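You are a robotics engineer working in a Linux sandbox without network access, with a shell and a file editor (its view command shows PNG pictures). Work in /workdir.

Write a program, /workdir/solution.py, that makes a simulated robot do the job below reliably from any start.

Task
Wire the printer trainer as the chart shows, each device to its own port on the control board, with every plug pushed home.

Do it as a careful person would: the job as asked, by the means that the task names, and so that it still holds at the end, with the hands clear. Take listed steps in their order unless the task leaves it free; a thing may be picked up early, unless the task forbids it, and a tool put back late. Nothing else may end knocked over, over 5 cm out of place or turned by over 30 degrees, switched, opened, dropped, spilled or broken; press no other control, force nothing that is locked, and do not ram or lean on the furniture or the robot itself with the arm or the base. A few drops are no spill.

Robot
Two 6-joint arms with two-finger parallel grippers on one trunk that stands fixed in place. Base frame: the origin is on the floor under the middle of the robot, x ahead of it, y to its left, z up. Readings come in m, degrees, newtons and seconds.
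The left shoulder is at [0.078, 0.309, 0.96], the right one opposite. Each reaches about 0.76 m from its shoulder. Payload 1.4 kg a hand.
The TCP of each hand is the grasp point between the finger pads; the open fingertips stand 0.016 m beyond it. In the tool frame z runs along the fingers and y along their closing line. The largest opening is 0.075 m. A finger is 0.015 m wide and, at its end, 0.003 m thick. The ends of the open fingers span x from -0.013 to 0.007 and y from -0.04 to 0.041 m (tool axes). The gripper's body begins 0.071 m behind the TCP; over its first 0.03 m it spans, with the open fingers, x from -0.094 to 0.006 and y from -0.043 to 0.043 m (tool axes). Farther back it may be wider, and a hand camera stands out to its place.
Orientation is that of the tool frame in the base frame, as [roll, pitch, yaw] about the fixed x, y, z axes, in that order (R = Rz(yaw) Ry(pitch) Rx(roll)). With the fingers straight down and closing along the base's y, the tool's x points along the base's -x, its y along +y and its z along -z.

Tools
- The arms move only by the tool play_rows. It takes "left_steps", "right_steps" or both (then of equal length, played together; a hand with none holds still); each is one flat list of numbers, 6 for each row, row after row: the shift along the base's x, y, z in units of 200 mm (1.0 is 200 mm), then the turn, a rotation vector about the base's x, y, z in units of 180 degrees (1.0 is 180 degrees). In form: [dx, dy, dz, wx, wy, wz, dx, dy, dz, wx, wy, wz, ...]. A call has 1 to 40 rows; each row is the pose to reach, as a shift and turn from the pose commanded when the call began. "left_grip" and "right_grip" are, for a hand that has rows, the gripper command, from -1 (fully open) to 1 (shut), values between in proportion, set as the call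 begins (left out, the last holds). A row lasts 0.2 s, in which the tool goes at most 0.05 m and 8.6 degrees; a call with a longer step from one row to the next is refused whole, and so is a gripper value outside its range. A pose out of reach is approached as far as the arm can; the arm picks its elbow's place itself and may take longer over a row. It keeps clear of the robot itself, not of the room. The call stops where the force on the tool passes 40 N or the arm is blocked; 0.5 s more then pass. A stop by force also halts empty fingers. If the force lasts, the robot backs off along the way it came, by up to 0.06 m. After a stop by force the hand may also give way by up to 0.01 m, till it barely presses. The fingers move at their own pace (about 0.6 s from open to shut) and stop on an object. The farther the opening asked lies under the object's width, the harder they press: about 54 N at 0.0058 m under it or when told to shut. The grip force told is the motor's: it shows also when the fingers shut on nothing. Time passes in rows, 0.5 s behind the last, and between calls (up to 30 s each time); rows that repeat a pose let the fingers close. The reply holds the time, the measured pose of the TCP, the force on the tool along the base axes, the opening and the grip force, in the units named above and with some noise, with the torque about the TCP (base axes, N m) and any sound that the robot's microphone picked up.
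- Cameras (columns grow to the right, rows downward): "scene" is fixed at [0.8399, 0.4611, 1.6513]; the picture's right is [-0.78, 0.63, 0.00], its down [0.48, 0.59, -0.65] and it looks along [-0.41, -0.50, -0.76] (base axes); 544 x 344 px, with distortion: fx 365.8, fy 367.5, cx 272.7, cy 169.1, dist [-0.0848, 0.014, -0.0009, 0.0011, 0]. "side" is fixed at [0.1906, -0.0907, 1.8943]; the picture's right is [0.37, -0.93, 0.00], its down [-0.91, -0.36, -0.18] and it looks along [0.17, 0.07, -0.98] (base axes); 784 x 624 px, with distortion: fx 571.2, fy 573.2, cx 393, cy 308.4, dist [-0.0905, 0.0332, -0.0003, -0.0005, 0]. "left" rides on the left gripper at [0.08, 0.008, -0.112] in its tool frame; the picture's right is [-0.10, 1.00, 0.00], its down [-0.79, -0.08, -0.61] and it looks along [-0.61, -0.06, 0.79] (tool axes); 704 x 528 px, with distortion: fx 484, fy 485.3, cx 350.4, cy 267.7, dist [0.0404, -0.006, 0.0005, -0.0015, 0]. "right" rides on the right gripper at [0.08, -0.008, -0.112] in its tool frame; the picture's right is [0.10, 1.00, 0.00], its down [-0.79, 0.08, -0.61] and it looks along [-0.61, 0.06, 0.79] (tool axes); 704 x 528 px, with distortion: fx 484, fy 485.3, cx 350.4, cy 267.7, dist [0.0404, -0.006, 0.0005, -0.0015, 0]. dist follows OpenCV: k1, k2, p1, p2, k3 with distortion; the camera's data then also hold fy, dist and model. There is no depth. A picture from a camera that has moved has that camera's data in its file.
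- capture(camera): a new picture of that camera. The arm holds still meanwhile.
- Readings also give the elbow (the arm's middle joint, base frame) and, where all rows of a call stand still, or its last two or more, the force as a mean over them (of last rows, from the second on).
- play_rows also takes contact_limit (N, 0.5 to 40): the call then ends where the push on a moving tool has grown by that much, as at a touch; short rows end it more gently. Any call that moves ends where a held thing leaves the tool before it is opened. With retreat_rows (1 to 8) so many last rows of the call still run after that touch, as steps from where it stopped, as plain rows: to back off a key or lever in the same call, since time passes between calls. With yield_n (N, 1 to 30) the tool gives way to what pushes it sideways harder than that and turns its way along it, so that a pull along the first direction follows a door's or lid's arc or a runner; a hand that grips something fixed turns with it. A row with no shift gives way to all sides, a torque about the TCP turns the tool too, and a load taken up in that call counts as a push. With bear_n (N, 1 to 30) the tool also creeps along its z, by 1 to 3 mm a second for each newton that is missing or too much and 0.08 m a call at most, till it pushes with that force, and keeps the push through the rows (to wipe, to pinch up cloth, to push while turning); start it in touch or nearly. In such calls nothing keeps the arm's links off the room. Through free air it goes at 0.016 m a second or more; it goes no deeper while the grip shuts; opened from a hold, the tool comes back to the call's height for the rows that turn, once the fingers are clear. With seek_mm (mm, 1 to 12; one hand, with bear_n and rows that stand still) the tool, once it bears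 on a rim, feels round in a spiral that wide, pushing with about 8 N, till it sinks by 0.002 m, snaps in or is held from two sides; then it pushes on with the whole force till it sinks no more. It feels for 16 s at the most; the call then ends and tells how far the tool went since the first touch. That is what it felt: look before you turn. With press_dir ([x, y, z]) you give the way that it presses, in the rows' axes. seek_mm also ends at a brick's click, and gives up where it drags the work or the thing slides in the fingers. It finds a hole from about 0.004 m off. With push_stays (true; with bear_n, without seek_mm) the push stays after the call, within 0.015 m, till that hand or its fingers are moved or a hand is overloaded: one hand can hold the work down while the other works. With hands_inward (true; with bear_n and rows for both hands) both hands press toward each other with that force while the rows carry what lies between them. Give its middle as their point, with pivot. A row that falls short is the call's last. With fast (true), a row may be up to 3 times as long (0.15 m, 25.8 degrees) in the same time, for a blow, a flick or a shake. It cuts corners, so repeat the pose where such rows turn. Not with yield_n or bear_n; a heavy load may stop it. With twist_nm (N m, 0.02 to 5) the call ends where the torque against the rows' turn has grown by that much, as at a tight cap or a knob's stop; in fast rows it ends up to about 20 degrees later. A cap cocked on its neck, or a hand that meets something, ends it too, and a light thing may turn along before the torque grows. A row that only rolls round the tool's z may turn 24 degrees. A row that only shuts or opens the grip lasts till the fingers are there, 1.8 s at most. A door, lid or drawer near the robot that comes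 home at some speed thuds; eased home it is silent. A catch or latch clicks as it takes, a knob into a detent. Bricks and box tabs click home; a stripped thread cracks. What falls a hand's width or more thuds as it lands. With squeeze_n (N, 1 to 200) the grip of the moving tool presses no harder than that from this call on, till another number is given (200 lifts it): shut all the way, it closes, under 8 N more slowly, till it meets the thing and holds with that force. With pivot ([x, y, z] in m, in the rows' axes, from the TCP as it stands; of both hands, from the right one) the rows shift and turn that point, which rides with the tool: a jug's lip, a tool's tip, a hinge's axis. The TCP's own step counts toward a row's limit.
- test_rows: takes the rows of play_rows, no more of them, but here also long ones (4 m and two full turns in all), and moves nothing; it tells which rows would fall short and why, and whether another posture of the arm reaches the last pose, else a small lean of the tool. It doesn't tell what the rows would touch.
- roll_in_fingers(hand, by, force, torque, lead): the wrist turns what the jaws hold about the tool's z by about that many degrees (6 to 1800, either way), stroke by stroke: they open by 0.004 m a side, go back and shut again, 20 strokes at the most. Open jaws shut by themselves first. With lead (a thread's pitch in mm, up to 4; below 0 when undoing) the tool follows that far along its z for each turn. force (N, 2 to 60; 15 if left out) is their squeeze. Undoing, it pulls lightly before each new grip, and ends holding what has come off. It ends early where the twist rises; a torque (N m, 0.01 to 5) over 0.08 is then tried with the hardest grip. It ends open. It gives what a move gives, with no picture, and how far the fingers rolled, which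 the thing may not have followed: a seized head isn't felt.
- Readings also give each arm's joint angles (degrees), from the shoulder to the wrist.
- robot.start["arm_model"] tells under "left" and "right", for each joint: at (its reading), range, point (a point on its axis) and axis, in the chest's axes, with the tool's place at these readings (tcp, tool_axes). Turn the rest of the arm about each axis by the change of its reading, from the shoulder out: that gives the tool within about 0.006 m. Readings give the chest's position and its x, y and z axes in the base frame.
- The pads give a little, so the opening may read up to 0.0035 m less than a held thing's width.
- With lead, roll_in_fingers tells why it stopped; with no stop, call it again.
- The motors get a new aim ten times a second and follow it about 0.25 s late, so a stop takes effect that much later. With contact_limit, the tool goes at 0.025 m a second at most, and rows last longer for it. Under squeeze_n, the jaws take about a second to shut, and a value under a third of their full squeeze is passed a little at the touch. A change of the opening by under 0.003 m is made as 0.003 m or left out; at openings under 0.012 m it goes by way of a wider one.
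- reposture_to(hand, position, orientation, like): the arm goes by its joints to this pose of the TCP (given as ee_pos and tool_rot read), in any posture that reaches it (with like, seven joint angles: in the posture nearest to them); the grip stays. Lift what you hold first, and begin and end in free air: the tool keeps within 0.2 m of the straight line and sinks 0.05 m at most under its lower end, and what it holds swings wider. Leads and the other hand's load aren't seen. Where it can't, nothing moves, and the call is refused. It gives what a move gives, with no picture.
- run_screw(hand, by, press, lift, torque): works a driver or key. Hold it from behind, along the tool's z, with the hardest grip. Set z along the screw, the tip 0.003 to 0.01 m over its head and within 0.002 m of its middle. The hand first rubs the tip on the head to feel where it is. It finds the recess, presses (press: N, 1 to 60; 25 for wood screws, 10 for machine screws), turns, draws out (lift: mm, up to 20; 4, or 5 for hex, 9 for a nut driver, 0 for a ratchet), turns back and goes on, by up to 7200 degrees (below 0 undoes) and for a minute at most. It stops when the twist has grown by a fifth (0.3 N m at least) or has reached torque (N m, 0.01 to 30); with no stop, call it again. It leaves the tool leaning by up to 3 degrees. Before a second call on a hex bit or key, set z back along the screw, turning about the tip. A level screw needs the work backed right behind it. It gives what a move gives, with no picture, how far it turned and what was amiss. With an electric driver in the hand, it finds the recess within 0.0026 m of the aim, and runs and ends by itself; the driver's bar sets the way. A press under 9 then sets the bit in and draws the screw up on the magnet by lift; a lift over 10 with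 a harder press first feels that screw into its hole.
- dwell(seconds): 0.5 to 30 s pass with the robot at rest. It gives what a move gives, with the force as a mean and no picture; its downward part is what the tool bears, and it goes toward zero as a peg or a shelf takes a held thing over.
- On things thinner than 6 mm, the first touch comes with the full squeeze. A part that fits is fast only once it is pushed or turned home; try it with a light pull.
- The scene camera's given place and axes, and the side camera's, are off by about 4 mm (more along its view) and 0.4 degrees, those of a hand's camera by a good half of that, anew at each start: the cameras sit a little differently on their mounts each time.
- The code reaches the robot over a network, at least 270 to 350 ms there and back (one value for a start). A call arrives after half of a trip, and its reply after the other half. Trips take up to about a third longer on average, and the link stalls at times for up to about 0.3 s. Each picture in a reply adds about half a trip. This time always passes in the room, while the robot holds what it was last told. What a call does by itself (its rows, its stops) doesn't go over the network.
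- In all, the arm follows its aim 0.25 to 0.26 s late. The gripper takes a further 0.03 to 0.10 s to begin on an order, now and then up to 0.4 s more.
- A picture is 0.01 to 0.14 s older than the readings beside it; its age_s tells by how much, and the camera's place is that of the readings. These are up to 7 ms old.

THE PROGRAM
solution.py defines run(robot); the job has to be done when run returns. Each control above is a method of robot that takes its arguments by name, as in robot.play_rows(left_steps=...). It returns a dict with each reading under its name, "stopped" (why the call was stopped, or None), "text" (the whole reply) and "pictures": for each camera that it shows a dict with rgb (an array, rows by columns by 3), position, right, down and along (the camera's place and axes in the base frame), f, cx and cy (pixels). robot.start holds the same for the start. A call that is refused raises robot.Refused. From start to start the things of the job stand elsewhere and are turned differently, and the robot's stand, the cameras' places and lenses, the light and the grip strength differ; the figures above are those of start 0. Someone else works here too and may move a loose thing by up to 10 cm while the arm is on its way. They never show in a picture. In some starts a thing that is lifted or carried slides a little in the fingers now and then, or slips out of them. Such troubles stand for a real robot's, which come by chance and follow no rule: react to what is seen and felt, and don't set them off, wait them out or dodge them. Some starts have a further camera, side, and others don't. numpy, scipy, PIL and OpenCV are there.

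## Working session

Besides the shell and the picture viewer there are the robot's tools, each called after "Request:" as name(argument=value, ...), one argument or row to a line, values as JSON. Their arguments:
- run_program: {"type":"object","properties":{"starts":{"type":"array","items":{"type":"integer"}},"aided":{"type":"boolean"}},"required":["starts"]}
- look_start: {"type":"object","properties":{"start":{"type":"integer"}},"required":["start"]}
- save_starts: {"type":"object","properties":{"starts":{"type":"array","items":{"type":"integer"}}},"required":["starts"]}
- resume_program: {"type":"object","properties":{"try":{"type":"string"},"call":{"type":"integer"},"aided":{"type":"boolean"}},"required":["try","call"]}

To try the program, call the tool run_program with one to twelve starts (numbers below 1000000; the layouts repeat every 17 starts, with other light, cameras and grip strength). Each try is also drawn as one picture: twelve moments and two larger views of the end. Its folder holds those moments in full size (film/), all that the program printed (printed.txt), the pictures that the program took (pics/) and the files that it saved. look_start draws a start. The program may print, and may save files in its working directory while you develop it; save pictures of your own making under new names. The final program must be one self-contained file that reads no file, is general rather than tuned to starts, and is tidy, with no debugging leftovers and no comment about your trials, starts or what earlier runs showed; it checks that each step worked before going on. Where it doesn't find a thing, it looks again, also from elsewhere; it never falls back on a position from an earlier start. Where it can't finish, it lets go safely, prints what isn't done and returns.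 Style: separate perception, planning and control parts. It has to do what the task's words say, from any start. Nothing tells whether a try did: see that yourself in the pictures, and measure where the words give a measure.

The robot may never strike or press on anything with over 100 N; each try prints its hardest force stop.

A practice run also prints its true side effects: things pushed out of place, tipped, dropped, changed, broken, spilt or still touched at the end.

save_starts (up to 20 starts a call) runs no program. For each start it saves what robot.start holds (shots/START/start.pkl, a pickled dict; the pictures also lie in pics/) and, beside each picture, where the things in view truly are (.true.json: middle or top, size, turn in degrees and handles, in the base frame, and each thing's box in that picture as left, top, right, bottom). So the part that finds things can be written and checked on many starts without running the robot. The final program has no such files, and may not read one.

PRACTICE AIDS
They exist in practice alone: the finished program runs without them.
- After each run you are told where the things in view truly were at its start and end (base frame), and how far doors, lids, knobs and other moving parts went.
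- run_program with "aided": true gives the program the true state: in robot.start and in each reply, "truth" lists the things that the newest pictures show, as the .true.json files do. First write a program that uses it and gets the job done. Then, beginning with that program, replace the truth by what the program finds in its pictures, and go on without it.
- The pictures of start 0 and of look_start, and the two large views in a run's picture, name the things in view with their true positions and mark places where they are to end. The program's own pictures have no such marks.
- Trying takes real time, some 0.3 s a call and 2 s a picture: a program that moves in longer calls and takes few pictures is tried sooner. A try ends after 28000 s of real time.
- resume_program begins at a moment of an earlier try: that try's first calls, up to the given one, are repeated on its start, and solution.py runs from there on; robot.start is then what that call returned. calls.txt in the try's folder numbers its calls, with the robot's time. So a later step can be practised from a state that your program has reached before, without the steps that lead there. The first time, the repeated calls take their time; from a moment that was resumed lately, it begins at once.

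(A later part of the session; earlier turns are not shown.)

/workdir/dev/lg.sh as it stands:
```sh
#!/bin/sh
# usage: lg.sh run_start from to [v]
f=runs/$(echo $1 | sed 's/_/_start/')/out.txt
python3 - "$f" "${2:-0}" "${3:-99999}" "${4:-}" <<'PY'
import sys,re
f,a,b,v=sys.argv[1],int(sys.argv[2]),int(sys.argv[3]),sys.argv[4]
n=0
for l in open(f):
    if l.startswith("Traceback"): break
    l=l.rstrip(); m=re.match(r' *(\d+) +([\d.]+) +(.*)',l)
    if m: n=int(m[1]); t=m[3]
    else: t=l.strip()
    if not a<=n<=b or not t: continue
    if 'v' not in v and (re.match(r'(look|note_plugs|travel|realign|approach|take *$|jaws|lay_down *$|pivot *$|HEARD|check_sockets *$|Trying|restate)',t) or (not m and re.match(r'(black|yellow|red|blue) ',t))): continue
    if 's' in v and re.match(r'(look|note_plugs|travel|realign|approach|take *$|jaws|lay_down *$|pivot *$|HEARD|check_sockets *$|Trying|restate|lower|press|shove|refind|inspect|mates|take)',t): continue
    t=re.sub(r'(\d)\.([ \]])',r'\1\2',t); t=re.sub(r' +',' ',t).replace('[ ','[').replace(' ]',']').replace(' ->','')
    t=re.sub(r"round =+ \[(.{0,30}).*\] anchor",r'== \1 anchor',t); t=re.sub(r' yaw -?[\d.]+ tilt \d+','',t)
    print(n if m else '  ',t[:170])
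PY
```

Request:
run_program(
  starts=[0,1,2,3,4,5,6,8,9,10,11,12],
  aided=true,
)

```text
start 0: the program ran to its end; ended at 958 s after 370 calls; force stops 1, the hardest at 40 N; side effects: lead y b is still touched; picture: runs/029_start0/film.png
truly, at the start (base frame, m): black lead middle [0.337, 0.077, 0.743]; black plug middle [0.322, -0.02, 0.746], turned -177.0 degrees; black plug middle [0.362, -0.018, 0.746], turned -177.0 degrees; black lead middle [0.347, -0.504, 0.743]; black plug middle [0.368, -0.407, 0.746], turned -23.0 degrees; black plug middle [0.405, -0.423, 0.746], turned -23.0 degrees; black lead middle [0.469, 0.168, 0.743]; black plug middle [0.435, 0.076, 0.746], turned 171.0 degrees; black plug middle [0.474, 0.069, 0.746], turned 171.0 degrees; black lead middle [0.491, -0.567, 0.744]; black plug middle [0.472, -0.47, 0.746], turned 0.0 degrees; black plug middle [0.512, -0.47, 0.746], turned 0.0 degrees; yellow lead middle [0.568, 0.162, 0.743]; yellow plug middle [0.515, 0.079, 0.746], turned 159.0 degrees; yellow plug middle [0.552, 0.065, 0.746], turned 159.0 degrees; blue lead middle [0.535, -0.504, 0.743]
truly, at the end (base frame, m): black lead middle [0.489, -0.154, 0.798]; black plug middle [0.454, -0.07, 0.784], turned 180.0 degrees; black plug middle [0.533, -0.135, 0.778], turned -180.0 degrees; black lead middle [0.425, -0.49, 0.776]; black plug middle [0.375, -0.408, 0.747], turned 14.0 degrees; black plug middle [0.437, -0.401, 0.756], turned 0.0 degrees; black lead middle [0.525, -0.189, 0.848]; black plug middle [0.455, -0.11, 0.785], turned 179.0 degrees; black plug middle [0.533, -0.3, 0.778], turned -180.0 degrees; black lead middle [0.491, -0.567, 0.744]; black plug middle [0.472, -0.47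, 0.746], turned 0.0 degrees; black plug middle [0.512, -0.47, 0.746], turned 0.0 degrees; yellow lead middle [0.568, 0.162, 0.743]; yellow plug middle [0.515, 0.079, 0.746], turned 159.0 degrees; yellow plug middle [0.552, 0.065, 0.746], turned 159.0 degrees; blue lead middle [0.535, -0.504, 0.743]

start 1: the program ran to its end; ended at 912 s after 395 calls; force stops 0; side effects: none; picture: runs/029_start1/film.png
truly, at the start (base frame, m): black lead middle [0.338, 0.299, 0.743]; black plug middle [0.32, 0.202, 0.746], turned -179.0 degrees; black plug middle [0.36, 0.203, 0.746], turned -179.0 degrees; black lead middle [0.392, -0.315, 0.744]; black plug middle [0.334, -0.232, 0.746], turned 24.0 degrees; black plug middle [0.371, -0.22, 0.746], turned 25.0 degrees; black lead middle [0.475, 0.341, 0.743]; black plug middle [0.439, 0.249, 0.746], turned 171.0 degrees; black plug middle [0.479, 0.243, 0.746], turned 171.0 degrees; black lead middle [0.461, -0.313, 0.744]; black plug middle [0.465, -0.214, 0.746], turned -13.0 degrees; black plug middle [0.504, -0.223, 0.746], turned -14.0 degrees; yellow lead middle [0.545, 0.345, 0.743]; yellow plug middle [0.518, 0.251, 0.746], turned 176.0 degrees; yellow plug middle [0.558, 0.248, 0.746], turned 176.0 degrees; blue lead middle [0.543, -0.365, 0.743]
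truly, at the end (base frame, m): black lead middle [0.473, -0.001, 0.807]; black plug middle [0.454, 0.089, 0.784], turned 1.0 degrees; black plug middle [0.494, -0.116, 0.763], turned -18.0 degrees; black lead middle [0.392, -0.315, 0.744]; black plug middle [0.334, -0.232, 0.746], turned 24.0 degrees; black plug middle [0.371, -0.22, 0.746], turned 25.0 degrees; black lead middle [0.455, 0.054, 0.803]; black plug middle [0.532, 0.065, 0.778], turned 2.0 degrees; black plug middle [0.454, 0.13, 0.784], turned 0.0 degrees; black lead middle [0.461, -0.313, 0.744]; black plug middle [0.465, -0.214, 0.746], turned -13.0 degrees; black plug middle [0.504, -0.223, 0.746], turned -14.0 degrees; yellow lead middle [0.545, 0.345, 0.743]; yellow plug middle [0.518, 0.251, 0.746], turned 176.0 degrees; yellow plug middle [0.558, 0.248, 0.746], turned 176.0 degrees; blue lead middle [0.543, -0.365, 0.743]

start 2: the program ran to its end; ended at 874 s after 404 calls; force stops 2, the hardest at 40 N; side effects: lead z a is still touched; picture: runs/029_start2/film.png
truly, at the start (base frame, m): black lead middle [0.285, 0.134, 0.743]; black plug middle [0.261, 0.038, 0.746], turned 178.0 degrees; black plug middle [0.301, 0.036, 0.746], turned 178.0 degrees; black lead middle [0.303, -0.628, 0.744]; black plug middle [0.293, -0.53, 0.746], turned -7.0 degrees; black plug middle [0.333, -0.532, 0.746], turned -7.0 degrees; black lead middle [0.387, 0.15, 0.744]; black plug middle [0.346, 0.06, 0.746], turned 166.0 degrees; black plug middle [0.382, 0.051, 0.746], turned 168.0 degrees; black lead middle [0.292, -0.573, 0.743]; black plug middle [0.274, -0.476, 0.746], turned -1.0 degrees; black plug middle [0.314, -0.476, 0.746], turned -1.0 degrees; yellow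 lead middle [0.433, 0.14, 0.744]; yellow plug middle [0.43, 0.04, 0.746], turned -172.0 degrees; yellow plug middle [0.469, 0.05, 0.746], turned -171.0 degrees; blue lead middle [0.463, -0.626, 0.743]
truly, at the end (base frame, m): black lead middle [0.394, -0.282, 0.791]; black plug middle [0.433, -0.351, 0.778], turned 1.0 degrees; black plug middle [0.354, -0.161, 0.784], turned 179.0 degrees; black lead middle [0.303, -0.628, 0.744]; black plug middle [0.293, -0.53, 0.746], turned -7.0 degrees; black plug middle [0.333, -0.532, 0.746], turned -7.0 degrees; black lead middle [0.332, -0.037, 0.781]; black plug middle [0.354, -0.119, 0.79], turned -180.0 degrees; black plug middle [0.443, -0.014, 0.747], turned -95.0 degrees; black lead middle [0.292, -0.573, 0.743]; black plug middle [0.314, -0.476, 0.746], turned -1.0 degrees; yellow lead middle [0.359, 0.003, 0.745]; yellow plug middle [0.456, 0.01, 0.747], turned -71.0 degrees; yellow plug middle [0.448, 0.05, 0.746], turned -76.0 degrees; blue lead middle [0.463, -0.626, 0.743]; blue plug middle [0.455, -0.528, 0.746], turned -7.0 degrees

start 3: the program ran to its end; ended at 956 s after 299 calls; force stops 1, the hardest at 40 N; side effects: none; picture: runs/029_start3/film.png
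truly, at the start (base frame, m): black lead middle [0.325, 0.096, 0.745]; black plug middle [0.244, 0.041, 0.746], turned 139.0 degrees; black plug middle [0.274, 0.01, 0.746], turned 140.0 degrees; black lead middle [0.381, -0.656, 0.743]; black plug middle [0.356, -0.561, 0.746], turned 3.0 degrees; black plug middle [0.392, -0.558, 0.746], turned 5.0 degrees; black lead middle [0.352, 0.151, 0.744]; black plug middle [0.347, 0.054, 0.746], turned -169.0 degrees; black plug middle [0.389, 0.058, 0.747], turned -168.0 degrees; black lead middle [0.317, -0.562, 0.743]; black plug middle [0.323, -0.463, 0.746], turned -15.0 degrees; black plug middle [0.362, -0.474, 0.746], turned -15.0 degrees; yellow lead middle [0.431, 0.086, 0.743]; yellow plug middle [0.423, -0.013, 0.746], turned -173.0 degrees; yellow plug middle [0.463, -0.007, 0.746], turned -173.0 degrees; blue lead middle [0.51, -0.604, 0.743]
truly, at the end (base frame, m): black lead middle [0.386, -0.064, 0.782]; black plug middle [0.339, -0.026, 0.753], turned 91.0 degrees; black plug middle [0.354, -0.121, 0.784], turned 179.0 degrees; black lead middle [0.381, -0.656, 0.743]; black plug middle [0.356, -0.561, 0.746], turned 3.0 degrees; black plug middle [0.392, -0.558, 0.746], turned 5.0 degrees; black lead middle [0.406, -0.035, 0.76]; black plug middle [0.328, 0.012, 0.747], turned 75.0 degrees; black plug middle [0.345, 0.032, 0.746], turned 28.0 degrees; black lead middle [0.317, -0.562, 0.743]; black plug middle [0.323, -0.463, 0.746], turned -15.0 degrees; black plug middle [0.362, -0.474, 0.746], turned -15.0 degrees; yellow lead middle [0.431, 0.086, 0.743]; yellow plug middle [0.423, -0.013, 0.746], turned -173.0 degrees; yellow plug middle [0.463, -0.007, 0.746], turned -173.0 degrees; blue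 lead middle [0.51, -0.604, 0.743]

start 4: the program ran to its end; ended at 1016 s after 436 calls; force stops 2, the hardest at 40 N; side effects: none; picture: runs/029_start4/film.png
truly, at the start (base frame, m): black lead middle [0.287, 0.069, 0.743]; black plug middle [0.297, -0.029, 0.746], turned -162.0 degrees; black plug middle [0.336, -0.016, 0.746], turned -162.0 degrees; black lead middle [0.404, -0.57, 0.743]; black plug middle [0.345, -0.491, 0.746], turned 25.0 degrees; black plug middle [0.381, -0.474, 0.746], turned 25.0 degrees; black lead middle [0.36, 0.148, 0.743]; black plug middle [0.367, 0.05, 0.746], turned -164.0 degrees; black plug middle [0.406, 0.06, 0.746], turned -164.0 degrees; black lead middle [0.472, -0.567, 0.743]; black plug middle [0.435, -0.475, 0.746], turned 10.0 degrees; black plug middle [0.474, -0.468, 0.746], turned 10.0 degrees; yellow lead middle [0.454, 0.145, 0.743]; yellow plug middle [0.471, 0.048, 0.746], turned -158.0 degrees; yellow plug middle [0.508, 0.063, 0.746], turned -158.0 degrees; blue lead middle [0.557, -0.557, 0.743]
truly, at the end (base frame, m): black lead middle [0.478, -0.118, 0.801]; black plug middle [0.483, -0.185, 0.778], turned -179.0 degrees; black plug middle [0.404, -0.12, 0.784], turned 180.0 degrees; black lead middle [0.37, -0.535, 0.745]; black plug middle [0.319, -0.452, 0.746], turned 14.0 degrees; black plug middle [0.37, -0.432, 0.759], turned 11.0 degrees; black lead middle [0.449, -0.27, 0.792]; black plug middle [0.405, -0.16, 0.785], turned 179.0 degrees; black plug middle [0.483, -0.35, 0.778], turned -180.0 degrees; black lead middle [0.476, -0.284, 0.782]; black plug middle [0.404, -0.24, 0.784], turned 179.0 degrees; black plug middle [0.489, -0.431, 0.768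], turned 7.0 degrees; yellow lead middle [0.454, 0.145, 0.743]; yellow plug middle [0.471, 0.048, 0.746], turned -158.0 degrees; yellow plug middle [0.508, 0.063, 0.746], turned -158.0 degrees; blue lead middle [0.557, -0.557, 0.743]

start 5: the program ran to its end; ended at 1040 s after 412 calls; force stops 1, the hardest at 40 N; side effects: lead z b is still touched; picture: runs/029_start5/film.png
truly, at the start (base frame, m): black lead middle [0.362, 0.26, 0.743]; black plug middle [0.347, 0.162, 0.746], turned -176.0 degrees; black plug middle [0.387, 0.165, 0.746], turned -176.0 degrees; black lead middle [0.418, -0.485, 0.744]; black plug middle [0.371, -0.398, 0.746], turned 19.0 degrees; black plug middle [0.404, -0.386, 0.746], turned 15.0 degrees; black lead middle [0.393, 0.183, 0.744]; black plug middle [0.394, 0.085, 0.746], turned -167.0 degrees; black plug middle [0.433, 0.092, 0.746], turned -167.0 degrees; black lead middle [0.467, -0.477, 0.744]; black plug middle [0.472, -0.375, 0.746], turned -10.0 degrees; black plug middle [0.509, -0.391, 0.746], turned -10.0 degrees; yellow lead middle [0.488, 0.172, 0.743]; yellow plug middle [0.516, 0.078, 0.746], turned -152.0 degrees; yellow plug middle [0.552, 0.097, 0.746], turned -152.0 degrees; blue lead middle [0.573, -0.483, 0.743]
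truly, at the end (base frame, m): black lead middle [0.362, 0.26, 0.743]; black plug middle [0.347, 0.162, 0.746], turned -176.0 degrees; black plug middle [0.392, 0.165, 0.746], turned -173.0 degrees; black lead middle [0.418, -0.485, 0.744]; black plug middle [0.371, -0.398, 0.746], turned 19.0 degrees; black plug middle [0.404, -0.386, 0.746], turned 15.0 degrees; black lead middle [0.383, -0.028, 0.845]; black plug middle [0.455, -0.02, 0.784], turned 0.0 degrees; black plug middle [0.32, 0.055, 0.857], turned 88.0 degrees; black lead middle [0.467, -0.477, 0.744]; black plug middle [0.472, -0.375, 0.746], turned -10.0 degrees; black plug middle [0.509, -0.391, 0.746], turned -10.0 degrees; yellow lead middle [0.488, 0.172, 0.743]; yellow plug middle [0.516, 0.078, 0.746], turned -152.0 degrees; yellow plug middle [0.552, 0.097, 0.746], turned -152.0 degrees; blue lead middle [0.573, -0.483, 0.743]

start 6: the program ran to its end; ended at 923 s after 393 calls; force stops 0; side effects: lead x a is still touched; lead z is still touched; picture: runs/029_start6/film.png
truly, at the start (base frame, m): black lead middle [0.24, 0.237, 0.743]; black plug middle [0.251, 0.139, 0.746], turned -162.0 degrees; black plug middle [0.289, 0.152, 0.746], turned -162.0 degrees; black lead middle [0.272, -0.455, 0.743]; black plug middle [0.28, -0.356, 0.746], turned -16.0 degrees; black plug middle [0.318, -0.367, 0.746], turned -16.0 degrees; black lead middle [0.401, 0.3, 0.743]; black plug middle [0.343, 0.224, 0.746], turned 156.0 degrees; black plug middle [0.375, 0.203, 0.746], turned 156.0 degrees; black lead middle [0.403, -0.466, 0.743]; black plug middle [0.363, -0.375, 0.746], turned 13.0 degrees; black plug middle [0.402, -0.367, 0.746], turned 13.0 degrees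; yellow lead middle [0.441, 0.315, 0.745]; yellow plug middle [0.455, 0.217, 0.746], turned -164.0 degrees; yellow plug middle [0.471, 0.226, 0.746], turned -173.0 degrees; blue lead middle [0.558, -0.472, 0.743]
truly, at the end (base frame, m): black lead middle [0.411, 0.0, 0.797]; black plug middle [0.336, 0.084, 0.763], turned 44.0 degrees; black plug middle [0.354, -0.01, 0.784], turned 1.0 degrees; black lead middle [0.272, -0.455, 0.743]; black plug middle [0.28, -0.356, 0.746], turned -16.0 degrees; black plug middle [0.318, -0.367, 0.746], turned -16.0 degrees; black lead middle [0.408, 0.02, 0.777]; black plug middle [0.37, 0.043, 0.786], turned -60.0 degrees; black plug middle [0.433, -0.035, 0.778], turned -180.0 degrees; black lead middle [0.403, -0.466, 0.743]; black plug middle [0.363, -0.375, 0.746], turned 13.0 degrees; black plug middle [0.402, -0.367, 0.746], turned 13.0 degrees; yellow lead middle [0.435, 0.314, 0.743]; yellow plug middle [0.454, 0.217, 0.746], turned -158.0 degrees; yellow plug middle [0.471, 0.226, 0.746], turned -170.0 degrees; blue lead middle [0.558, -0.472, 0.743]

start 8: the program ran to its end; ended at 876 s after 360 calls; force stops 0; side effects: lead z a is still touched; lead z is still touched; picture: runs/029_start8/film.png
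truly, at the start (base frame, m): black lead middle [0.287, 0.216, 0.743]; black plug middle [0.267, 0.119, 0.746], turned -180.0 degrees; black plug middle [0.307, 0.119, 0.746], turned -180.0 degrees; black lead middle [0.229, -0.546, 0.743]; black plug middle [0.228, -0.447, 0.746], turned -11.0 degrees; black plug middle [0.267, -0.455, 0.746], turned -11.0 degrees; black lead middle [0.342, 0.125, 0.743]; black plug middle [0.316, 0.03, 0.746], turned 178.0 degrees; black plug middle [0.356, 0.029, 0.746], turned 178.0 degrees; black lead middle [0.428, -0.526, 0.743]; black plug middle [0.385, -0.437, 0.746], turned 14.0 degrees; black plug middle [0.424, -0.427, 0.746], turned 14.0 degrees; yellow lead middle [0.449, 0.139, 0.743]; yellow plug middle [0.398, 0.055, 0.746], turned 160.0 degrees; yellow plug middle [0.435, 0.041, 0.746], turned 160.0 degrees; blue lead middle [0.531, -0.566, 0.743]
truly, at the end (base frame, m): black lead middle [0.287, 0.216, 0.743]; black plug middle [0.267, 0.119, 0.746], turned -180.0 degrees; black plug middle [0.307, 0.119, 0.746], turned -180.0 degrees; black lead middle [0.229, -0.546, 0.743]; black plug middle [0.228, -0.447, 0.746], turned -11.0 degrees; black plug middle [0.267, -0.455, 0.746], turned -11.0 degrees; black lead middle [0.386, -0.11, 0.805]; black plug middle [0.425, -0.135, 0.781], turned 180.0 degrees; black plug middle [0.355, -0.07, 0.784], turned 179.0 degrees; black lead middle [0.428, -0.526, 0.743]; black plug middle [0.385, -0.437, 0.746], turned 14.0 degrees; black plug middle [0.424, -0.427, 0.746], turned 14.0 degrees; yellow lead middle [0.45, 0.139, 0.743]; yellow plug middle [0.399, 0.054, 0.746], turned 160.0 degrees; yellow plug middle [0.436, 0.042, 0.746], turned 160.0 degrees; blue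 lead middle [0.531, -0.566, 0.743]

start 9: the program ran to its end; ended at 994 s after 392 calls; force stops 0; side effects: none; picture: runs/029_start9/film.png
truly, at the start (base frame, m): black lead middle [0.265, 0.123, 0.743]; black plug middle [0.25, 0.026, 0.746], turned -177.0 degrees; black plug middle [0.29, 0.028, 0.746], turned -177.0 degrees; black lead middle [0.237, -0.544, 0.743]; black plug middle [0.249, -0.445, 0.746], turned -19.0 degrees; black plug middle [0.287, -0.458, 0.746], turned -19.0 degrees; black lead middle [0.384, 0.143, 0.743]; black plug middle [0.343, 0.05, 0.746], turned 163.0 degrees; black plug middle [0.365, 0.054, 0.746], turned 152.0 degrees; black lead middle [0.403, -0.566, 0.743]; black plug middle [0.364, -0.475, 0.746], turned 11.0 degrees; black plug middle [0.403, -0.467, 0.746], turned 11.0 degrees; yellow lead middle [0.444, 0.108, 0.744]; yellow plug middle [0.426, 0.013, 0.746], turned -179.0 degrees; yellow plug middle [0.459, 0.01, 0.746], turned 179.0 degrees; blue lead middle [0.663, -0.543, 0.743]
truly, at the end (base frame, m): black lead middle [0.426, -0.113, 0.781]; black plug middle [0.433, -0.185, 0.778], turned -180.0 degrees; black plug middle [0.354, -0.12, 0.784], turned 179.0 degrees; black lead middle [0.237, -0.544, 0.743]; black plug middle [0.249, -0.445, 0.746], turned -19.0 degrees; black plug middle [0.287, -0.458, 0.746], turned -19.0 degrees; black lead middle [0.4, -0.402, 0.759]; black plug middle [0.384, -0.533, 0.754], turned 89.0 degrees; black plug middle [0.384, -0.239, 0.763], turned -2.0 degrees; black lead middle [0.403, -0.566, 0.743]; black plug middle [0.364, -0.475, 0.746], turned 11.0 degrees; black plug middle [0.403, -0.467, 0.746], turned 11.0 degrees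; yellow lead middle [0.444, 0.108, 0.744]; yellow plug middle [0.426, 0.013, 0.746], turned -179.0 degrees; yellow plug middle [0.459, 0.01, 0.746], turned 179.0 degrees; blue lead middle [0.663, -0.543, 0.743]

start 10: the program ran to its end; ended at 966 s after 371 calls; force stops 2, the hardest at 44 N; side effects: lead x b is still touched; picture: runs/029_start10/film.png
truly, at the start (base frame, m): black lead middle [0.381, 0.106, 0.743]; black plug middle [0.347, 0.013, 0.746], turned 169.0 degrees; black plug middle [0.379, 0.009, 0.746], turned 169.0 degrees; black lead middle [0.318, -0.542, 0.743]; black plug middle [0.33, -0.444, 0.746], turned -18.0 degrees; black plug middle [0.368, -0.456, 0.746], turned -18.0 degrees; black lead middle [0.442, 0.086, 0.744]; black plug middle [0.438, -0.013, 0.746], turned -171.0 degrees; black plug middle [0.476, -0.006, 0.746], turned -170.0 degrees; black lead middle [0.449, -0.582, 0.743]; black plug middle [0.441, -0.484, 0.746], turned -7.0 degrees; black plug middle [0.481, -0.488, 0.746], turned -7.0 degrees; yellow lead middle [0.55, 0.106, 0.743]; yellow plug middle [0.517, 0.013, 0.746], turned 172.0 degrees; yellow plug middle [0.557, 0.007, 0.746], turned 172.0 degrees; blue lead middle [0.551, -0.568, 0.743]
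truly, at the end (base frame, m): black lead middle [0.263, -0.516, 0.963]; black plug middle [0.273, -0.516, 0.794], turned -142.0 degrees; black plug middle [0.233, -0.476, 1.072], turned 156.0 degrees; black lead middle [0.318, -0.542, 0.743]; black plug middle [0.33, -0.444, 0.746], turned -18.0 degrees; black plug middle [0.368, -0.456, 0.746], turned -18.0 degrees; black lead middle [0.5, -0.055, 0.758]; black plug middle [0.566, -0.136, 0.771], turned -139.0 degrees; black plug middle [0.395, -0.079, 0.758], turned 100.0 degrees; black lead middle [0.449, -0.582, 0.743]; black plug middle [0.441, -0.484, 0.746], turned -7.0 degrees; black plug middle [0.481, -0.488, 0.746], turned -7.0 degrees; yellow lead middle [0.551, 0.107, 0.743]; yellow plug middle [0.518, 0.016, 0.746], turned 173.0 degrees; yellow plug middle [0.557, 0.007, 0.746], turned 172.0 degrees; blue lead middle [0.551, -0.568, 0.743]

start 11: the program ran to its end; ended at 894 s after 378 calls; force stops 0; side effects: lead z b is still touched; lead z is still touched; picture: runs/029_start11/film.png
truly, at the start (base frame, m): black lead middle [0.354, 0.249, 0.743]; black plug middle [0.3, 0.167, 0.746], turned 159.0 degrees; black plug middle [0.337, 0.152, 0.746], turned 159.0 degrees; black lead middle [0.297, -0.516, 0.743]; black plug middle [0.329, -0.422, 0.746], turned -30.0 degrees; black plug middle [0.363, -0.442, 0.746], turned -30.0 degrees; black lead middle [0.316, 0.173, 0.747]; black plug middle [0.325, 0.078, 0.746], turned -165.0 degrees; black plug middle [0.364, 0.088, 0.746], turned -165.0 degrees; black lead middle [0.392, -0.46, 0.743]; black plug middle [0.396, -0.36, 0.746], turned -17.0 degrees; black plug middle [0.434, -0.371, 0.746], turned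 -17.0 degrees; yellow lead middle [0.442, 0.202, 0.743]; yellow plug middle [0.461, 0.106, 0.746], turned -157.0 degrees; yellow plug middle [0.498, 0.121, 0.746], turned -157.0 degrees; blue lead middle [0.594, -0.443, 0.743]
truly, at the end (base frame, m): black lead middle [0.354, 0.249, 0.743]; black plug middle [0.3, 0.167, 0.746], turned 159.0 degrees; black plug middle [0.337, 0.152, 0.746], turned 159.0 degrees; black lead middle [0.297, -0.516, 0.743]; black plug middle [0.329, -0.422, 0.746], turned -30.0 degrees; black plug middle [0.363, -0.442, 0.746], turned -30.0 degrees; black lead middle [0.446, -0.093, 0.798]; black plug middle [0.404, -0.14, 0.784], turned -180.0 degrees; black plug middle [0.484, -0.139, 0.789], turned -178.0 degrees; black lead middle [0.392, -0.46, 0.743]; yellow lead middle [0.442, 0.202, 0.743]; yellow plug middle [0.461, 0.106, 0.746], turned -157.0 degrees; yellow plug middle [0.498, 0.121, 0.746], turned -157.0 degrees; blue lead middle [0.594, -0.443, 0.743]; blue plug middle [0.602, -0.344, 0.746], turned -16.0 degrees; blue plug middle [0.64, -0.356, 0.746], turned -16.0 degrees

start 12: the program ran to its end; ended at 849 s after 363 calls; force stops 0; side effects: lead x a is still touched; lead x is still touched; picture: runs/029_start12/film.png
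truly, at the start (base frame, m): black lead middle [0.253, 0.133, 0.743]; black plug middle [0.256, 0.034, 0.746], turned -166.0 degrees; black plug middle [0.295, 0.044, 0.746], turned -166.0 degrees; black lead middle [0.295, -0.541, 0.743]; black plug middle [0.289, -0.442, 0.746], turned -8.0 degrees; black plug middle [0.329, -0.448, 0.746], turned -8.0 degrees; black lead middle [0.372, 0.192, 0.744]; black plug middle [0.327, 0.102, 0.746], turned 164.0 degrees; black plug middle [0.352, 0.101, 0.746], turned 153.0 degrees; black lead middle [0.402, -0.578, 0.743]; black plug middle [0.385, -0.481, 0.746], turned -1.0 degrees; black plug middle [0.425, -0.482, 0.746], turned -1.0 degrees; yellow lead middle [0.428, 0.18, 0.744]; yellow plug middle [0.417, 0.086, 0.746], turned -173.0 degrees; yellow plug middle [0.452, 0.082, 0.746], turned -175.0 degrees; blue lead middle [0.521, -0.553, 0.743]
truly, at the end (base frame, m): black lead middle [0.39, -0.083, 0.799]; black plug middle [0.423, -0.139, 0.804], turned 3.0 degrees; black plug middle [0.354, -0.07, 0.784], turned 178.0 degrees; black lead middle [0.295, -0.541, 0.743]; black plug middle [0.289, -0.442, 0.746], turned -8.0 degrees; black plug middle [0.329, -0.448, 0.746], turned -8.0 degrees; black lead middle [0.372, 0.192, 0.744]; black plug middle [0.327, 0.102, 0.746], turned 164.0 degrees; black plug middle [0.352, 0.101, 0.746], turned 153.0 degrees; black lead middle [0.402, -0.578, 0.743]; black plug middle [0.385, -0.481, 0.746], turned -1.0 degrees; black plug middle [0.425, -0.482, 0.746], turned -1.0 degrees; yellow lead middle [0.428, 0.18, 0.744]; yellow plug middle [0.417, 0.086, 0.746], turned -173.0 degrees; yellow plug middle [0.452, 0.082, 0.746], turned -175.0 degrees; blue lead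 middle [0.521, -0.553, 0.743]
```

```bash
cd /workdir; python3 dev/sum.py 029
```

```text
## 029_start0
 chk0
37 pX+ v2 R[-75 267 6] c7 t94 P STOP lay
68 pX+ v2 R[-188 170 6] c3 t72 P g22 e =pX
120 XM v4 R[-110 207 13] c6 t69s P g18 e =XM
172 pY+ v2 R[-88 224 7] c4 t95 P g30 e =pY
226 YM !round no loose black plug was found
254 YM v6 R[-16 100 30] c6 t19 g31 g51 P g40 P g33 e STOP =YM
340 pZ+ v2 R[-106 -233 7] c4 t73 P
Traceback (most recent call last):
if time.time()-T0>LIMIT: raise RuntimeError('time limit')
RuntimeError: time limit
Traceback (most recent call last):
if time.time()-T0>LIMIT: raise RuntimeError('time limit')
RuntimeError: time limit
Traceback (most recent call last):
if time.time()-T0>LIMIT: raise RuntimeError('time limit')
RuntimeError: time limit
370 958 end, cpu 151 real 1102 mem 325
## 029_start1
 chk0
36 pX+ v2 L[-31 233 6] c3 t74 P g28 e =pX
85 XM v3 L[3 95 27] c4 t26 P g36 P g21 e STOP =XM
151 pY+ v2 L[-190 193 7] c4 t74 P g16 e =pY
201 YM v6 L[-70 212 11] c11 t88 P !pivot this hand cannot get to its sock lay
233 YM v2 R[-175 40 10] c9 t69 P g46 P g59 P !pivot a pose is out of reach lay
301 YM v4 R[-11 -110 22] c5 t96s P g22 E! g33 E! g44 P g44 P STOP
Traceback (most recent call last):
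Traceback (most recent call last):
if time.time()-T0>LIMIT: raise RuntimeError('time limit')
RuntimeError: time limit
Traceback (most recent call last):
if time.time()-T0>LIMIT: raise RuntimeError('time limit')
RuntimeError: time limit
395 912 end, cpu 98 real 1101 mem 330
## 029_start2
 chk0
36 pX+ v2 R[-109 277 7] c3 t76 P g26 e e g28 sw e STOP =pY
141 YM v5 R[-154 197 12] c6 t61 STOP
160 YM v4 R[-155 197 13] c7 t81 STOP STOP
172 YM v2 R[-154 198 12] c8 t61 STOP
186 YM v3 R[-154 198 12] c8 t32 P g24 e e g23 sw e sw e STOP =YM
339 pX+ v2 R[-64 301 7] c4 t81 P g28 E! g24
Traceback (most recent call last):
if time.time()-T0>LIMIT: raise RuntimeError('time limit')
RuntimeError: time limit
Traceback (most recent call last):
if time.time()-T0>LIMIT: raise RuntimeError('time limit')
RuntimeError: time limit
404 874 end, cpu 97 real 1103 mem 312
## 029_start3
 chk0
38 pX+ v2 R[-136 251 6] c3 t77 P g46 P g29 E! g34 e STOP =pX
121 XM !round no loose black plug was found
149 XM v10 R[-25 342 7] c14 t-86 CABLE lay
186 XM v3 R[-65 252 7] c13 t-89 CABLE lay
208 XM v6 R[-96 58 32] c4 t83s P g48 P g41 P g36 P g27 lay
292 XM
Traceback (most recent call last):
if time.time()-T0>LIMIT: raise RuntimeError('time limit')
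RuntimeError: time limit
299 955 end, cpu 261 real 1101 mem 331
## 029_start4
 chk0
39 pX+ v2 R[-124 225 6] c2 t74 P g27 e e =pX
111 XM v7 R[-172 171 14] c4 t75 STOP
130 XM v2 R[-171 173 14] c5 t61 P g35 e e STOP =XM
206 pY+ v2 R[-93 291 7] c7 t83 P g34 e =pY
258 YM v4 R[4 212 12] c9 t73 !refind is not where it was seen
277 YM v2 R[-51 233 12] c6 t67s P g34 e STOP =YM
329 pZ+ v2 R[-79 -234 6] c4 t74 P g51 P !pivot this hand cannot get to its sock lay
368 pZ+ v2 R[-25 -236 6] c4 t72 P g24 e =pE
419 EXTRUDER v4 R[30 -191 28] c7 t78s
Traceback (most recent call last):
if time.time()-T0>LIMIT: raise RuntimeError('time limit')
RuntimeError: time limit
436 1015 end, cpu 118 real 1100 mem 326
## 029_start5
 chk0
36 pX+ v2 L[-77 233 7] c5 t64 P g43 P g43 P g-2 !insert is tipped too far to be seen we lay
116 pX+ v2 L[-25 189 20] c5 t98 P g34 e STOP e STOP g29 sw e STOP sw e STOP =pX
226 XM v3 R[-24 143 23] c9 t-69s lay
251 XM v2 R[-108 202 20] c8 t63s !take fingers did not close on plug
282 XM v3 R[-85 200 21] c9 t60 !take fingers did not close on plug
304 XM v5 L[-71 199 20] c9 t-86 STOP
327 XM v5 L[-70 198 22] c9 t87 P !pivot this hand cannot get to its sock lay
360 XM v3 R[-111 184 22] c6 t70 P g35 !insert this hand cannot get to its soc lay
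408 XM
Traceback (most recent call last):
if time.time()-T0>LIMIT: raise RuntimeError('time limit')
RuntimeError: time limit
412 1039 end, cpu 117 real 1100 mem 319
## 029_start6
 chk0
36 pX+ v2 R[-159 230 7] c4 t84 STOP STOP
42 pX+ STOP STOP
44 pX+ v2 L[-67 316 7] c4 t71 P g22 e =pX
96 XM v4 L[-20 213 12] c8 t80s P g72 P g30 E! g30 !insert this hand cannot get to its soc lay
170 XM v4 L[-105 209 13] c4 t71 P g26 e STOP e STOP g29 sw e STOP =XM
275 pY+ v2 L[-120 243 6] c5 t66 P g44 P g36 e STOP =pY
337 YM v5 L[-5 212 12] c14 t100 P !pivot this hand cannot get to its sock lay
367 YM v3 R[-80 173 24] c9 t94s POP@387
Traceback (most recent call last):
if time.time()-T0>LIMIT: raise RuntimeError('time limit')
RuntimeError: time limit
393 923 end, cpu 113 real 1102 mem 313
## 029_start8
 chk0
36 pX+ v2 R[-54 220 7] c2 t81 P g22 e =pX
87 XM v3 R[-79 217 16] c8 t19 !approach has turned away
97 XM v3 L[-32 239 10] c11 t76 CABLE !take fingers did not close on plug
116 XM v3 L[-36 216 10] c9 t-87 lay
142 XM v3 L[-87 164 24] c10 t85s lay
176 XM v5 R[-104 218 9] c8 t85s P g32 E! g26 e g31 sw e sw E! g31 sw e sw e
Traceback (most recent call last):
if time.time()-T0>LIMIT: raise RuntimeError('time limit')
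RuntimeError: time limit
Traceback (most recent call last):
if time.time()-T0>LIMIT: raise RuntimeError('time limit')
RuntimeError: time limit
360 876 end, cpu 96 real 1101 mem 320
## 029_start9
 chk0
36 pX+ v2 R[-120 269 6] c3 t74 P g24 e e =pX
109 XM v4 R[-168 208 13] c4 t68 STOP
126 XM v3 R[-168 208 13] c6 t75 STOP STOP
136 XM v3 R[-167 208 12] c6 t59 STOP
153 XM v3 R[-167 208 13] c7 t61 STOP
169 XM v3 R[-168 208 14] c7 t18 !insert there is no bare spot to gauge  lay
196 XM v4 R[-121 211 9] c8 t94 P g27 e =XM
251 pY+ v2 R[-45 295 7] c6 t92 P g26 e =pY
303 YM v4 R[-122 205 16] c8 t21 !approach has turned away
323 YM v4 R[-4 214 11] c13 t-81s lay
348 YM v2 R[7 134 34] c10 t-85s lay
371 YM STOP
373 YM POP@381 !round a plug has come out chk2
387 pY+ v2 R[-123 -219 6] c4 t74
Traceback (most recent call last):
if time.time()-T0>LIMIT: raise RuntimeError('time limit')
RuntimeError: time limit
392 993 end, cpu 161 real 1102 mem 331
## 029_start10
 STOP chk0
43 pX+ v2 R[-72 228 7] c3 t73 P !pivot this hand cannot get to its sock lay
65 pX+ v2 R[-33 171 18] c3 t71 P !gauge is too deep in fingers lay
104 pX+ v2 R[-97 185 20] c2 t61 P !gauge is too deep in fingers lay
142 pX+ v2 R[-163 254 7] c5 t86 P g31 !insert this hand cannot get to its soc STOP lay
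182 pX+ v2 R[-75 182 18] c3 t71 P g46 P g33 !insert this hand cannot get to its soc lay
236 pX+ v2 L[-137 210 7] c14 t87 CABLE !take fingers did not close on plug
249 pX+ v2 R[-112 198 24] c4 t41 P g24 e =pX
297 XM v4 R[-144 215 11] c7 t94s P g-4 !insert is tipped too far to be seen we lay
340 XM POP, THUD@369 !round a plug has come out
Traceback (most recent call last):
if time.time()-T0>LIMIT: raise RuntimeError('time limit')
RuntimeError: time limit
371 966 end, cpu 146 real 1105 mem 318
## 029_start11
 chk0
36 pX+ v2 R[-135 219 7] c3 t82 P g47 P g25 e e g26 sw e sw e g25 sw e =pE
214 EXTRUDER v9 L[19 213 11] c11 t75 P !pivot this hand cannot get to its sock lay
254 EXTRUDER v4 L[-96 221 10] c10 t72 P !pivot this hand cannot get to its sock lay
283 EXTRUDER v4 R[-143 214 9] c7 t74 P g34 e E! g37 sw
Traceback (most recent call last):
if time.time()-T0>LIMIT: raise RuntimeError('time limit')
RuntimeError: time limit
Traceback (most recent call last):
if time.time()-T0>LIMIT: raise RuntimeError('time limit')
RuntimeError: time limit
378 894 end, cpu 138 real 1103 mem 323
## 029_start12
 chk0
36 pX+ v2 R[-115 234 6] c3 t72 P g44 P g25 e =pX
100 XM v5 R[-138 206 15] c9 t-59 !approach has turned away
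114 XM v3 R[-146 165 16] c6 t17 !refind is not where it was seen
126 XM v4 R[-151 216 11] c6 t64s P g45 P g30 E! g30 P g68 P g47 lay
233 XM v4 R[-75 214 11] c7 t94s P g33 e e g32 sw e sw e g30 sw
Traceback (most recent call last):
if time.time()-T0>LIMIT: raise RuntimeError('time limit')
RuntimeError: time limit
Traceback (most recent call last):
if time.time()-T0>LIMIT: raise RuntimeError('time limit')
RuntimeError: time limit
363 849 end, cpu 116 real 1104 mem 306
```

```bash
cd /workdir; grep -hE "enter ->|push_home ->" runs/029_start*/out.txt | sed -E 's/^ *([0-9]+) +[0-9.]+ +/\1 /; s/ +/ /g; s/ ->//' | awk '{ if ($2=="enter") printf "\n%s", $0; else printf " | %s %s %s %s %s %s %s %s %s %s %s %s", $3,$5,$6,$7,$8,$9,$10,$11,$12,$13,$14,$15}' | sed 's/\. / /g; s/\.\]/]/g; s/\[ /[/g'
```

```text
114 enter port X True [-1.4 2.6 -2.9] TRUE [0 1 5] yaw 0 tilt 3 | SNAP [0 0 -0] yaw 0 tilt 2   
167 enter X MOTOR True [1.7 -1.8 -2.6] TRUE [0 -0 6] yaw 1 tilt 1 | SNAP [0 -0 -0] yaw 1 tilt 0   
220 enter port Y True [-1.4 0.3 -3 ] TRUE [0 1 5] yaw 0 tilt 3 | SNAP [0 0 -0] yaw 0 tilt 3   
334 enter Y MOTOR True [-1.4 -0.3 -1.7] TRUE [0 0 6] yaw 0 tilt 2
79 enter port X True [1.3 -0.7 -2.9] TRUE [0 1 5] yaw 1 tilt 3 | SNAP [0 0 -0] yaw 1 tilt 3   
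145 enter X MOTOR True [1 -1.3 -1.2] TRUE [0 -1 6] yaw 1 tilt 3
195 enter port Y True [0.2 -1.8 -2.8] TRUE [0 0 6] yaw 1 tilt 1 | SNAP [0 0 -0] yaw 1 tilt 1   
346 enter Y MOTOR False [-15.8 -3.4 -16 ] TRUE [-18 -11 -6] yaw 14 tilt 50
364 enter Y MOTOR False [6.3 1.6 -1.7] TRUE [6 -1 3] yaw 0 tilt 26
291 enter port X True [-0.3 1.1 -2.1] TRUE [0 -1 5] yaw 0 tilt 1 | SNAP [0 0 -0] yaw 0 tilt 1   
97 enter port X True [-2.4 -2 -2.5] TRUE [-3 -7 8] yaw 1 tilt 1 | MISS [1 -6 8] yaw 1 tilt 0   
119 enter port Y True [2.6 -1.7 -1.6] TRUE [1 -7 8] yaw 0 tilt 0 | MISS [6 -6 8] yaw 0 tilt 1   
149 enter port Z True [0.7 0.8 -1.5] TRUE [-1 -4 8] yaw 1 tilt 1 | MISS [3 -2 8] yaw 1 tilt 1   
175 enter port E True [3.8 -2.9 -1.8] TRUE [2 -7 8] yaw 0 tilt 0 | MISS [8 -5 8] yaw 0 tilt 1   
208 enter port E True [0.9 1.9 -1.3] TRUE [-1 -2 7] yaw 1 tilt 1 | SNAP [0 0 -0] yaw 1 tilt 0   
335 enter EXTRUDER True [3.1 -2.9 -1.6] TRUE [1 -6 8] yaw 0 tilt 2 | MISS [6 -5 8] yaw 0 tilt 2   
357 enter EXTRUDER False [4.6 -1.3 -1.8] TRUE [3 -5 8] yaw 0 tilt 2
94 enter port X True [0.5 0.4 -1.5] TRUE [-1 -1 6] yaw 0 tilt 1 | SNAP [0 0 -0] yaw 0 tilt 1   
188 enter X MOTOR False [3.5 -20.2 -7.7] TRUE none
283 enter X MOTOR True [-0.5 -0.6 0.2] TRUE [-2 -1 7] yaw 0 tilt 2 | MISS [-2 -1 7] yaw 0 tilt 2    
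298 enter X MOTOR True [0.2 0.2 0.6] TRUE [-1 -1 7] yaw 0 tilt 4 | MISS [-1 -1 7] yaw 0 tilt 4    
325 enter X MOTOR True [2 0.3 -0.9] TRUE [-2 -1 7] yaw 0 tilt 3 | MISS [-2 -1 7] yaw -1 tilt 3    
346 enter X MOTOR True [0.7 0.1 -0.5] TRUE [-3 -1 7] yaw 0 tilt 3 | MISS [-3 -1 7] yaw 0 tilt 3    
82 enter port X True [-4.5 1 -3.2] TRUE none | MISS none          
100 enter port X True [-3.8 2 -3.4] TRUE none | MISS none          
135 enter port Y True [1.7 2.3 -3.5] TRUE none
240 enter Y MOTOR True [0.6 3.6 -3.4] TRUE none | MISS none          
266 enter Y MOTOR True [-1 2 -3.8] TRUE none | MISS none          
303 enter Y MOTOR True [1.1 0.9 -3.4] TRUE none | MISS none          
333 enter Y MOTOR True [0.2 -1.5 -4 ] TRUE none
388 enter port X False [-10.5 -0.8 -2.8] TRUE none
97 enter port X False [-5.3 -0.9 -0.9] TRUE [-1 -3 8] yaw 0 tilt 2
115 enter port X True [-3.7 0.9 -2.8] TRUE [0 0 5] yaw -1 tilt 1
83 enter port X True [3.6 -4.3 -2.4] TRUE [1 -5 8] yaw 0 tilt 2 | MISS [8 -3 8] yaw 0 tilt 2   
105 enter port X True [1.2 1.2 -4.5] TRUE [0 0 6] yaw 0 tilt 0 | SNAP [0 0 -1] yaw 0 tilt 0   
177 enter X MOTOR True [0.6 -2 -1.1] TRUE [-1 -3 7] yaw 0 tilt 4 | MISS [5 -2 8] yaw 0 tilt 3   
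200 enter X MOTOR True [1.3 2.1 -2.7] TRUE [0 1 6] yaw 0 tilt 4
252 enter port Y True [1.4 1.5 -3.6] TRUE [0 -0 6] yaw 0 tilt 1 | SNAP [0 -0 -0] yaw 0 tilt 1   
323 enter Y MOTOR True [-0.1 -0.4 -5.9] TRUE [0 0 6] yaw 0 tilt 1
413 enter port E True [1.6 -1.5 -2.1] TRUE [0 1 6] yaw -1 tilt 3 | SNAP [0 0 -0] yaw -1 tilt 3   
162 enter port X True [-1.8 1.2 0.3] TRUE [-1 4 8] yaw 2 tilt 5
178 enter port X True [-0.7 -1.5 -2.1] TRUE [0 1 6] yaw 3 tilt 4
202 enter port Y True [-1.3 0.5 -1.4] TRUE [-1 4 8] yaw -1 tilt 5
220 enter port X True [-0 -2.2 -3.3] TRUE [0 1 6] yaw -1 tilt 5
90 enter port X True [-0.2 0.6 -1.6] TRUE [0 0 6] yaw 1 tilt 2 | SNAP [0 0 -0] yaw 1 tilt 3   
157 enter X MOTOR False [-13.6 13.7 -11.3] TRUE [-18 7 -3] yaw 29 tilt 63
226 enter X MOTOR True [2.9 -0.6 -0.6] TRUE [4 1 8] yaw 2 tilt 3
242 enter X MOTOR True [3.8 1.3 -1.2] TRUE [5 3 8] yaw 1 tilt 3
269 enter X MOTOR True [-1.5 -3.1 -2.9] TRUE [0 0 6] yaw 1 tilt 1
331 enter port Y True [-0.2 -1.8 -2.4] TRUE [0 -1 6] yaw 0 tilt 2
81 enter port X True [0.1 3.4 -1.3] TRUE [0 1 6] yaw -1 tilt 5 | SNAP [0 1 -0] yaw 0 tilt 5   
225 enter X MOTOR False [0.2 -19.4 -8.8] TRUE [-6 -24 1] yaw 9 tilt 47
242 enter X MOTOR True [-3 1.3 -3 ] TRUE [-8 -0 3] yaw 0 tilt 43 | MISS [-8 -0 3] yaw 0 tilt 44    
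276 enter X MOTOR True [-4 0.1 -4.6] TRUE [-9 -2 3] yaw 0 tilt 37 | MISS [-9 -1 3] yaw 0 tilt 38    
303 enter X MOTOR False [-3.6 -6.2 -5.5] TRUE [-5 -11 3] yaw 12 tilt 49
326 enter X MOTOR True [-4.2 1.7 -2.3] TRUE [-9 -0 3] yaw 0 tilt 39 | MISS [-9 -0 3] yaw 0 tilt 39    
348 enter X MOTOR True [-4.2 2.5 -1.3] TRUE [-9 -0 3] yaw -1 tilt 40 | MISS [-9 -0 3] yaw 0 tilt 40    
79 enter port X True [-0 -2.2 -2.3] TRUE [-1 -2 7] yaw 0 tilt 2 | MISS [2 0 7] yaw 0 tilt 2    
103 enter port X True [1.6 -0.4 -3.9] TRUE [0 1 5] yaw 0 tilt 4 | SNAP [0 1 -0] yaw 0 tilt 4   
245 enter X MOTOR True [1.9 -2.2 -4.2] TRUE [0 1 5] yaw 0 tilt 2 | SNAP [0 -0 -0] yaw 0 tilt 2   
297 enter port Y True [1.4 -1.5 -3.6] TRUE [0 1 5] yaw 0 tilt 3 | SNAP [0 1 -0] yaw 0 tilt 3   
```

```bash
cd /workdir; sh dev/lg.sh 029_11 36 210 | cut -c1-150
```

```text
36 == 'port X', 'port Y', 'port Z',  anchor None
40 choose_grasp right [-135 219 7] cost 3.4 [115 5 0] hold [2.3 -0 11.1] 82.0 open 41
43 refind black [-137 223 7] [-77 3 -0] q0.87/ [err [-1.6 5.1 0.9]]
46 refind black [-137 225 7] [-77 3 -0] q0.82/ [err [-2.4 7.1 0.9]]
52 lower off [1.7 -0.1 4.8] F [0 -1.3 6]
56 inspect hold [4.2 -0.8 11.2] 78.8 G q0.64 tip [-129.8 201 32] gap 15.9 [err [-1.1 3.3 3.7]]
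56 take gap 15.9
60 inspect hold [3.2 -0.9 10.4] 78.3 G q0.59 tip [-109.4 161.9 22.7] gap 15.9 [err [-0.6 4.3 4.8]]
61 shove 3.5 off [1.7 2.1 10.8] [90 -36 -0] F [-0.4 2.2 8.5]
61 feel_corner [0 2.3 2.6] wall [-110 150 12]
63 shove 4.0 off [1.9 -3.6 4] [90 -35 -0] F [-0.6 1.8 6.4]
64 shove 3.3 off [1.6 -0.2 1.9] [90 -20 -0] F [1.3 2.5 3.9]
65 shove 2.2 off [1.6 -1.1 2.9] [90 -9 -0] F [-1.5 -1 3.4]
66 shove 2.0 off [1.6 -0.6 2.5] [90 1 -0] F [-3.8 -3.5 3.8]
66 swivel goal 24 hold [-4.3 -0.9 18.1] 23.3
69 shove 0.0 off [0.4 1.6 14.6] [90 1 -1] F [0.9 2.4 8.8]
69 sink 22 True
71 inspect hold [-6.3 -0.7 21.6] 47.6 G q0.62 tip [-105.7 169.6 13.3] gap 15.9 [err [-1.9 5.1 0.3]]
71 gauge hold [-6.3 -0.7 21.6] 47.6 G
76 inspect hold [-6.5 -0.7 21] 46.0 G q0.62 tip [-77.5 161.9 22.7] gap 15.9 [err [-0.7 5.5 0.5]]
77 shove 3.5 off [-0.1 0.4 7.1] [90 -3 -1] F [2.4 8.5 7.8]
77 feel_corner [0 0.2 -0.9] wall [-80 150 12]
79 shove 2.2 off [0.1 1.1 3.8] [90 -4 -0] F [1 3.2 4.3]
80 shove 2.4 off [0.1 1.4 6.2] [90 1 -0] F [-0.8 -0.1 4.5]
81 shove 2.7 off [-0.3 -0.4 5.3] [90 2 -0] F [-1.3 -0.7 4.1]
81 swivel goal 24 hold [-12 -0.7 20.5] 23.0
84 shove 0.0 off [-1 -1 14.1] [90 2 -1] F [1.5 2.2 8.4]
84 sink 23 True
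86 inspect hold [-14 -0.7 20.8] 25.1 G q0.71 tip [-79.7 172 12.4] gap 15.9 [err [-0.9 5.1 0.5]]
86 gauge hold [-14 -0.7 20.8] 25.1 G
90 inspect hold [-14 -0.6 21.1] 26.8 G q0.75 tip [-52.9 113.8 38.4] gap 15.9 [err [0.5 2.8 -1.8]]
94 lower off [-0.1 -1.1 -0.2] F [-1.5 -1.3 1.5]
95 press 3 tip [-59.4 118.4 31.9]
96 shove 5.2 off [-4.9 2.6 3.9] [91 -27 0] F [3.6 2 3]
97 enter port X True [-2.4 -2 -2.5] TRUE [-3 -7 8]
98 press 12 tip [-58.4 117.9 33.7]
99 press 28 tip [-61.9 116.8 30.1]
100 press 3 tip [-58.7 119.4 33]
103 press 2 tip [-55.3 119.5 32.5]
105 press 12 tip [-54.7 120 33.5]
106 press 28 tip [-58.3 118.3 29.8]
107 press 3 tip [-54.3 120.1 32.7]
108 push_home MISS TRUE [1 -6 8]
114 inspect hold [-14.1 -0.8 20.7] 26.3 G q0.74 tip [-52 74.7 42] gap 15.9 [err [0.3 2.9 -2]]
116 lower off [-0.9 0.6 -2] F [-0.5 -0.4 2.6]
117 press 3 tip [-58.4 79.8 31.3]
118 shove 5.2 off [-1 1.1 5.1] [90 -27 0] F [0.4 -1.7 11.3]
119 enter port Y True [2.6 -1.7 -1.6] TRUE [1 -7 8]
120 press 12 tip [-53.5 78.1 33.1]
121 press 28 tip [-56.9 76.9 29.4]
122 press 3 tip [-52.7 77.9 32.6]
125 press 2 tip [-49.5 79.6 31.9]
127 press 12 tip [-48.7 79.7 33.1]
128 push_home MISS TRUE [6 -6 8]
133 shove 0.0 off [-0.1 1.2 12.8] [90 -27 -0] F [0 -1.3 8]
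133 sink 25 True
135 inspect hold [-13.5 -0.6 17.6] 26.3 G q0.69 tip [-16.3 93.8 11] gap 15.9 [err [-0.5 2.5 -1]]
135 gauge hold [-13.5 -0.6 17.6] 26.3 G
139 shove 0.0 off [-2.6 -3.7 -1.9] [90 -26 0] F [-6.3 -2.8 1.4]
139 sweep 1
144 inspect hold [-13.2 -0.7 17.8] 26.6 G q0.73 tip [-51.5 33.1 41.4] gap 15.9 [err [-0.1 1.6 -1.7]]
146 lower off [-0.6 -0.4 -2.2] F [-0.1 -0.6 2.1]
147 press 3 tip [-57.3 39.4 32.5]
148 shove 5.2 off [-3.9 4.1 4.1] [90 -27 0] F [-6.1 -1.5 9.1]
149 enter port Z True [0.7 0.8 -1.5] TRUE [-1 -4 8]
150 press 12 tip [-56 39.4 33]
151 press 28 tip [-59.4 38.7 30]
152 press 3 tip [-55.7 40.3 32.7]
155 press 2 tip [-52.8 40.5 32.2]
157 press 12 tip [-52.4 40.9 33.2]
158 press 28 tip [-55.7 40.1 29.7]
159 press 3 tip [-52.3 42 32.4]
160 push_home MISS TRUE [3 -2 8]
165 shove 0.0 off [2.6 0.1 3.1] [90 -27 -1] F [6 0.7 -1.6]
165 sweep 2
170 inspect hold [-13.3 -0.7 17.5] 26.2 G q0.74 tip [-51.1 -4.6 41.8] gap 15.9 [err [0.2 1.6 -1.2]]
172 lower off [-1.4 -0.1 -1.8] F [-1.5 -0.6 2]
173 press 3 tip [-58.6 -0.2 32.5]
174 shove 5.2 off [0.1 0.1 3.8] [90 -27 -0] F [-5.3 -1.4 8.7]
175 enter port E True [3.8 -2.9 -1.8] TRUE [2 -7 8]
176 press 12 tip [-53.6 -2.8 32.8]
177 press 28 tip [-56 -4.2 30]
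178 press 3 tip [-52.8 -2.7 32.6]
181 press 2 tip [-47.5 -2.2 32]
183 press 12 tip [-46.6 -1.8 33.2]
184 push_home MISS TRUE [8 -5 8]
190 shove 0.0 off [1.8 0.3 12.2] [90 -27 -1] F [0.5 -0.8 7.5]
190 sink 26 True
192 inspect hold [-13.1 -0.8 17.4] 25.1 G q0.65 tip [-13.5 1.2 11.3] gap 15.9 [err [0 1.6 -0.8]]
192 gauge hold [-13.1 -0.8 17.4] 25.1 G
196 shove 0.0 off [4.7 1.7 3.3] [90 -25 -1] F [4.6 1.3 -1.1]
196 sweep 3
201 inspect hold [-13 -0.8 17.3] 24.4 G q0.74 tip [-52.2 -5.9 41.8] gap 15.9 [err [0.1 1.3 -1.2]]
205 lower off [-0.3 1.3 -1.2] F [-1.5 -1.4 2.4]
206 press 3 tip [-58.4 0.4 33]
207 shove 5.2 off [-2.7 4.1 3.8] [90 -25 0] F [-4.8 -1.5 7.6]
208 enter port E True [0.9 1.9 -1.3] TRUE [-1 -2 7]
209 press 12 tip [-56.1 1.3 33.8]
   KEYS {'heard': 'snap'}
210 press 28 tip [-58.5 2 22.3]
```

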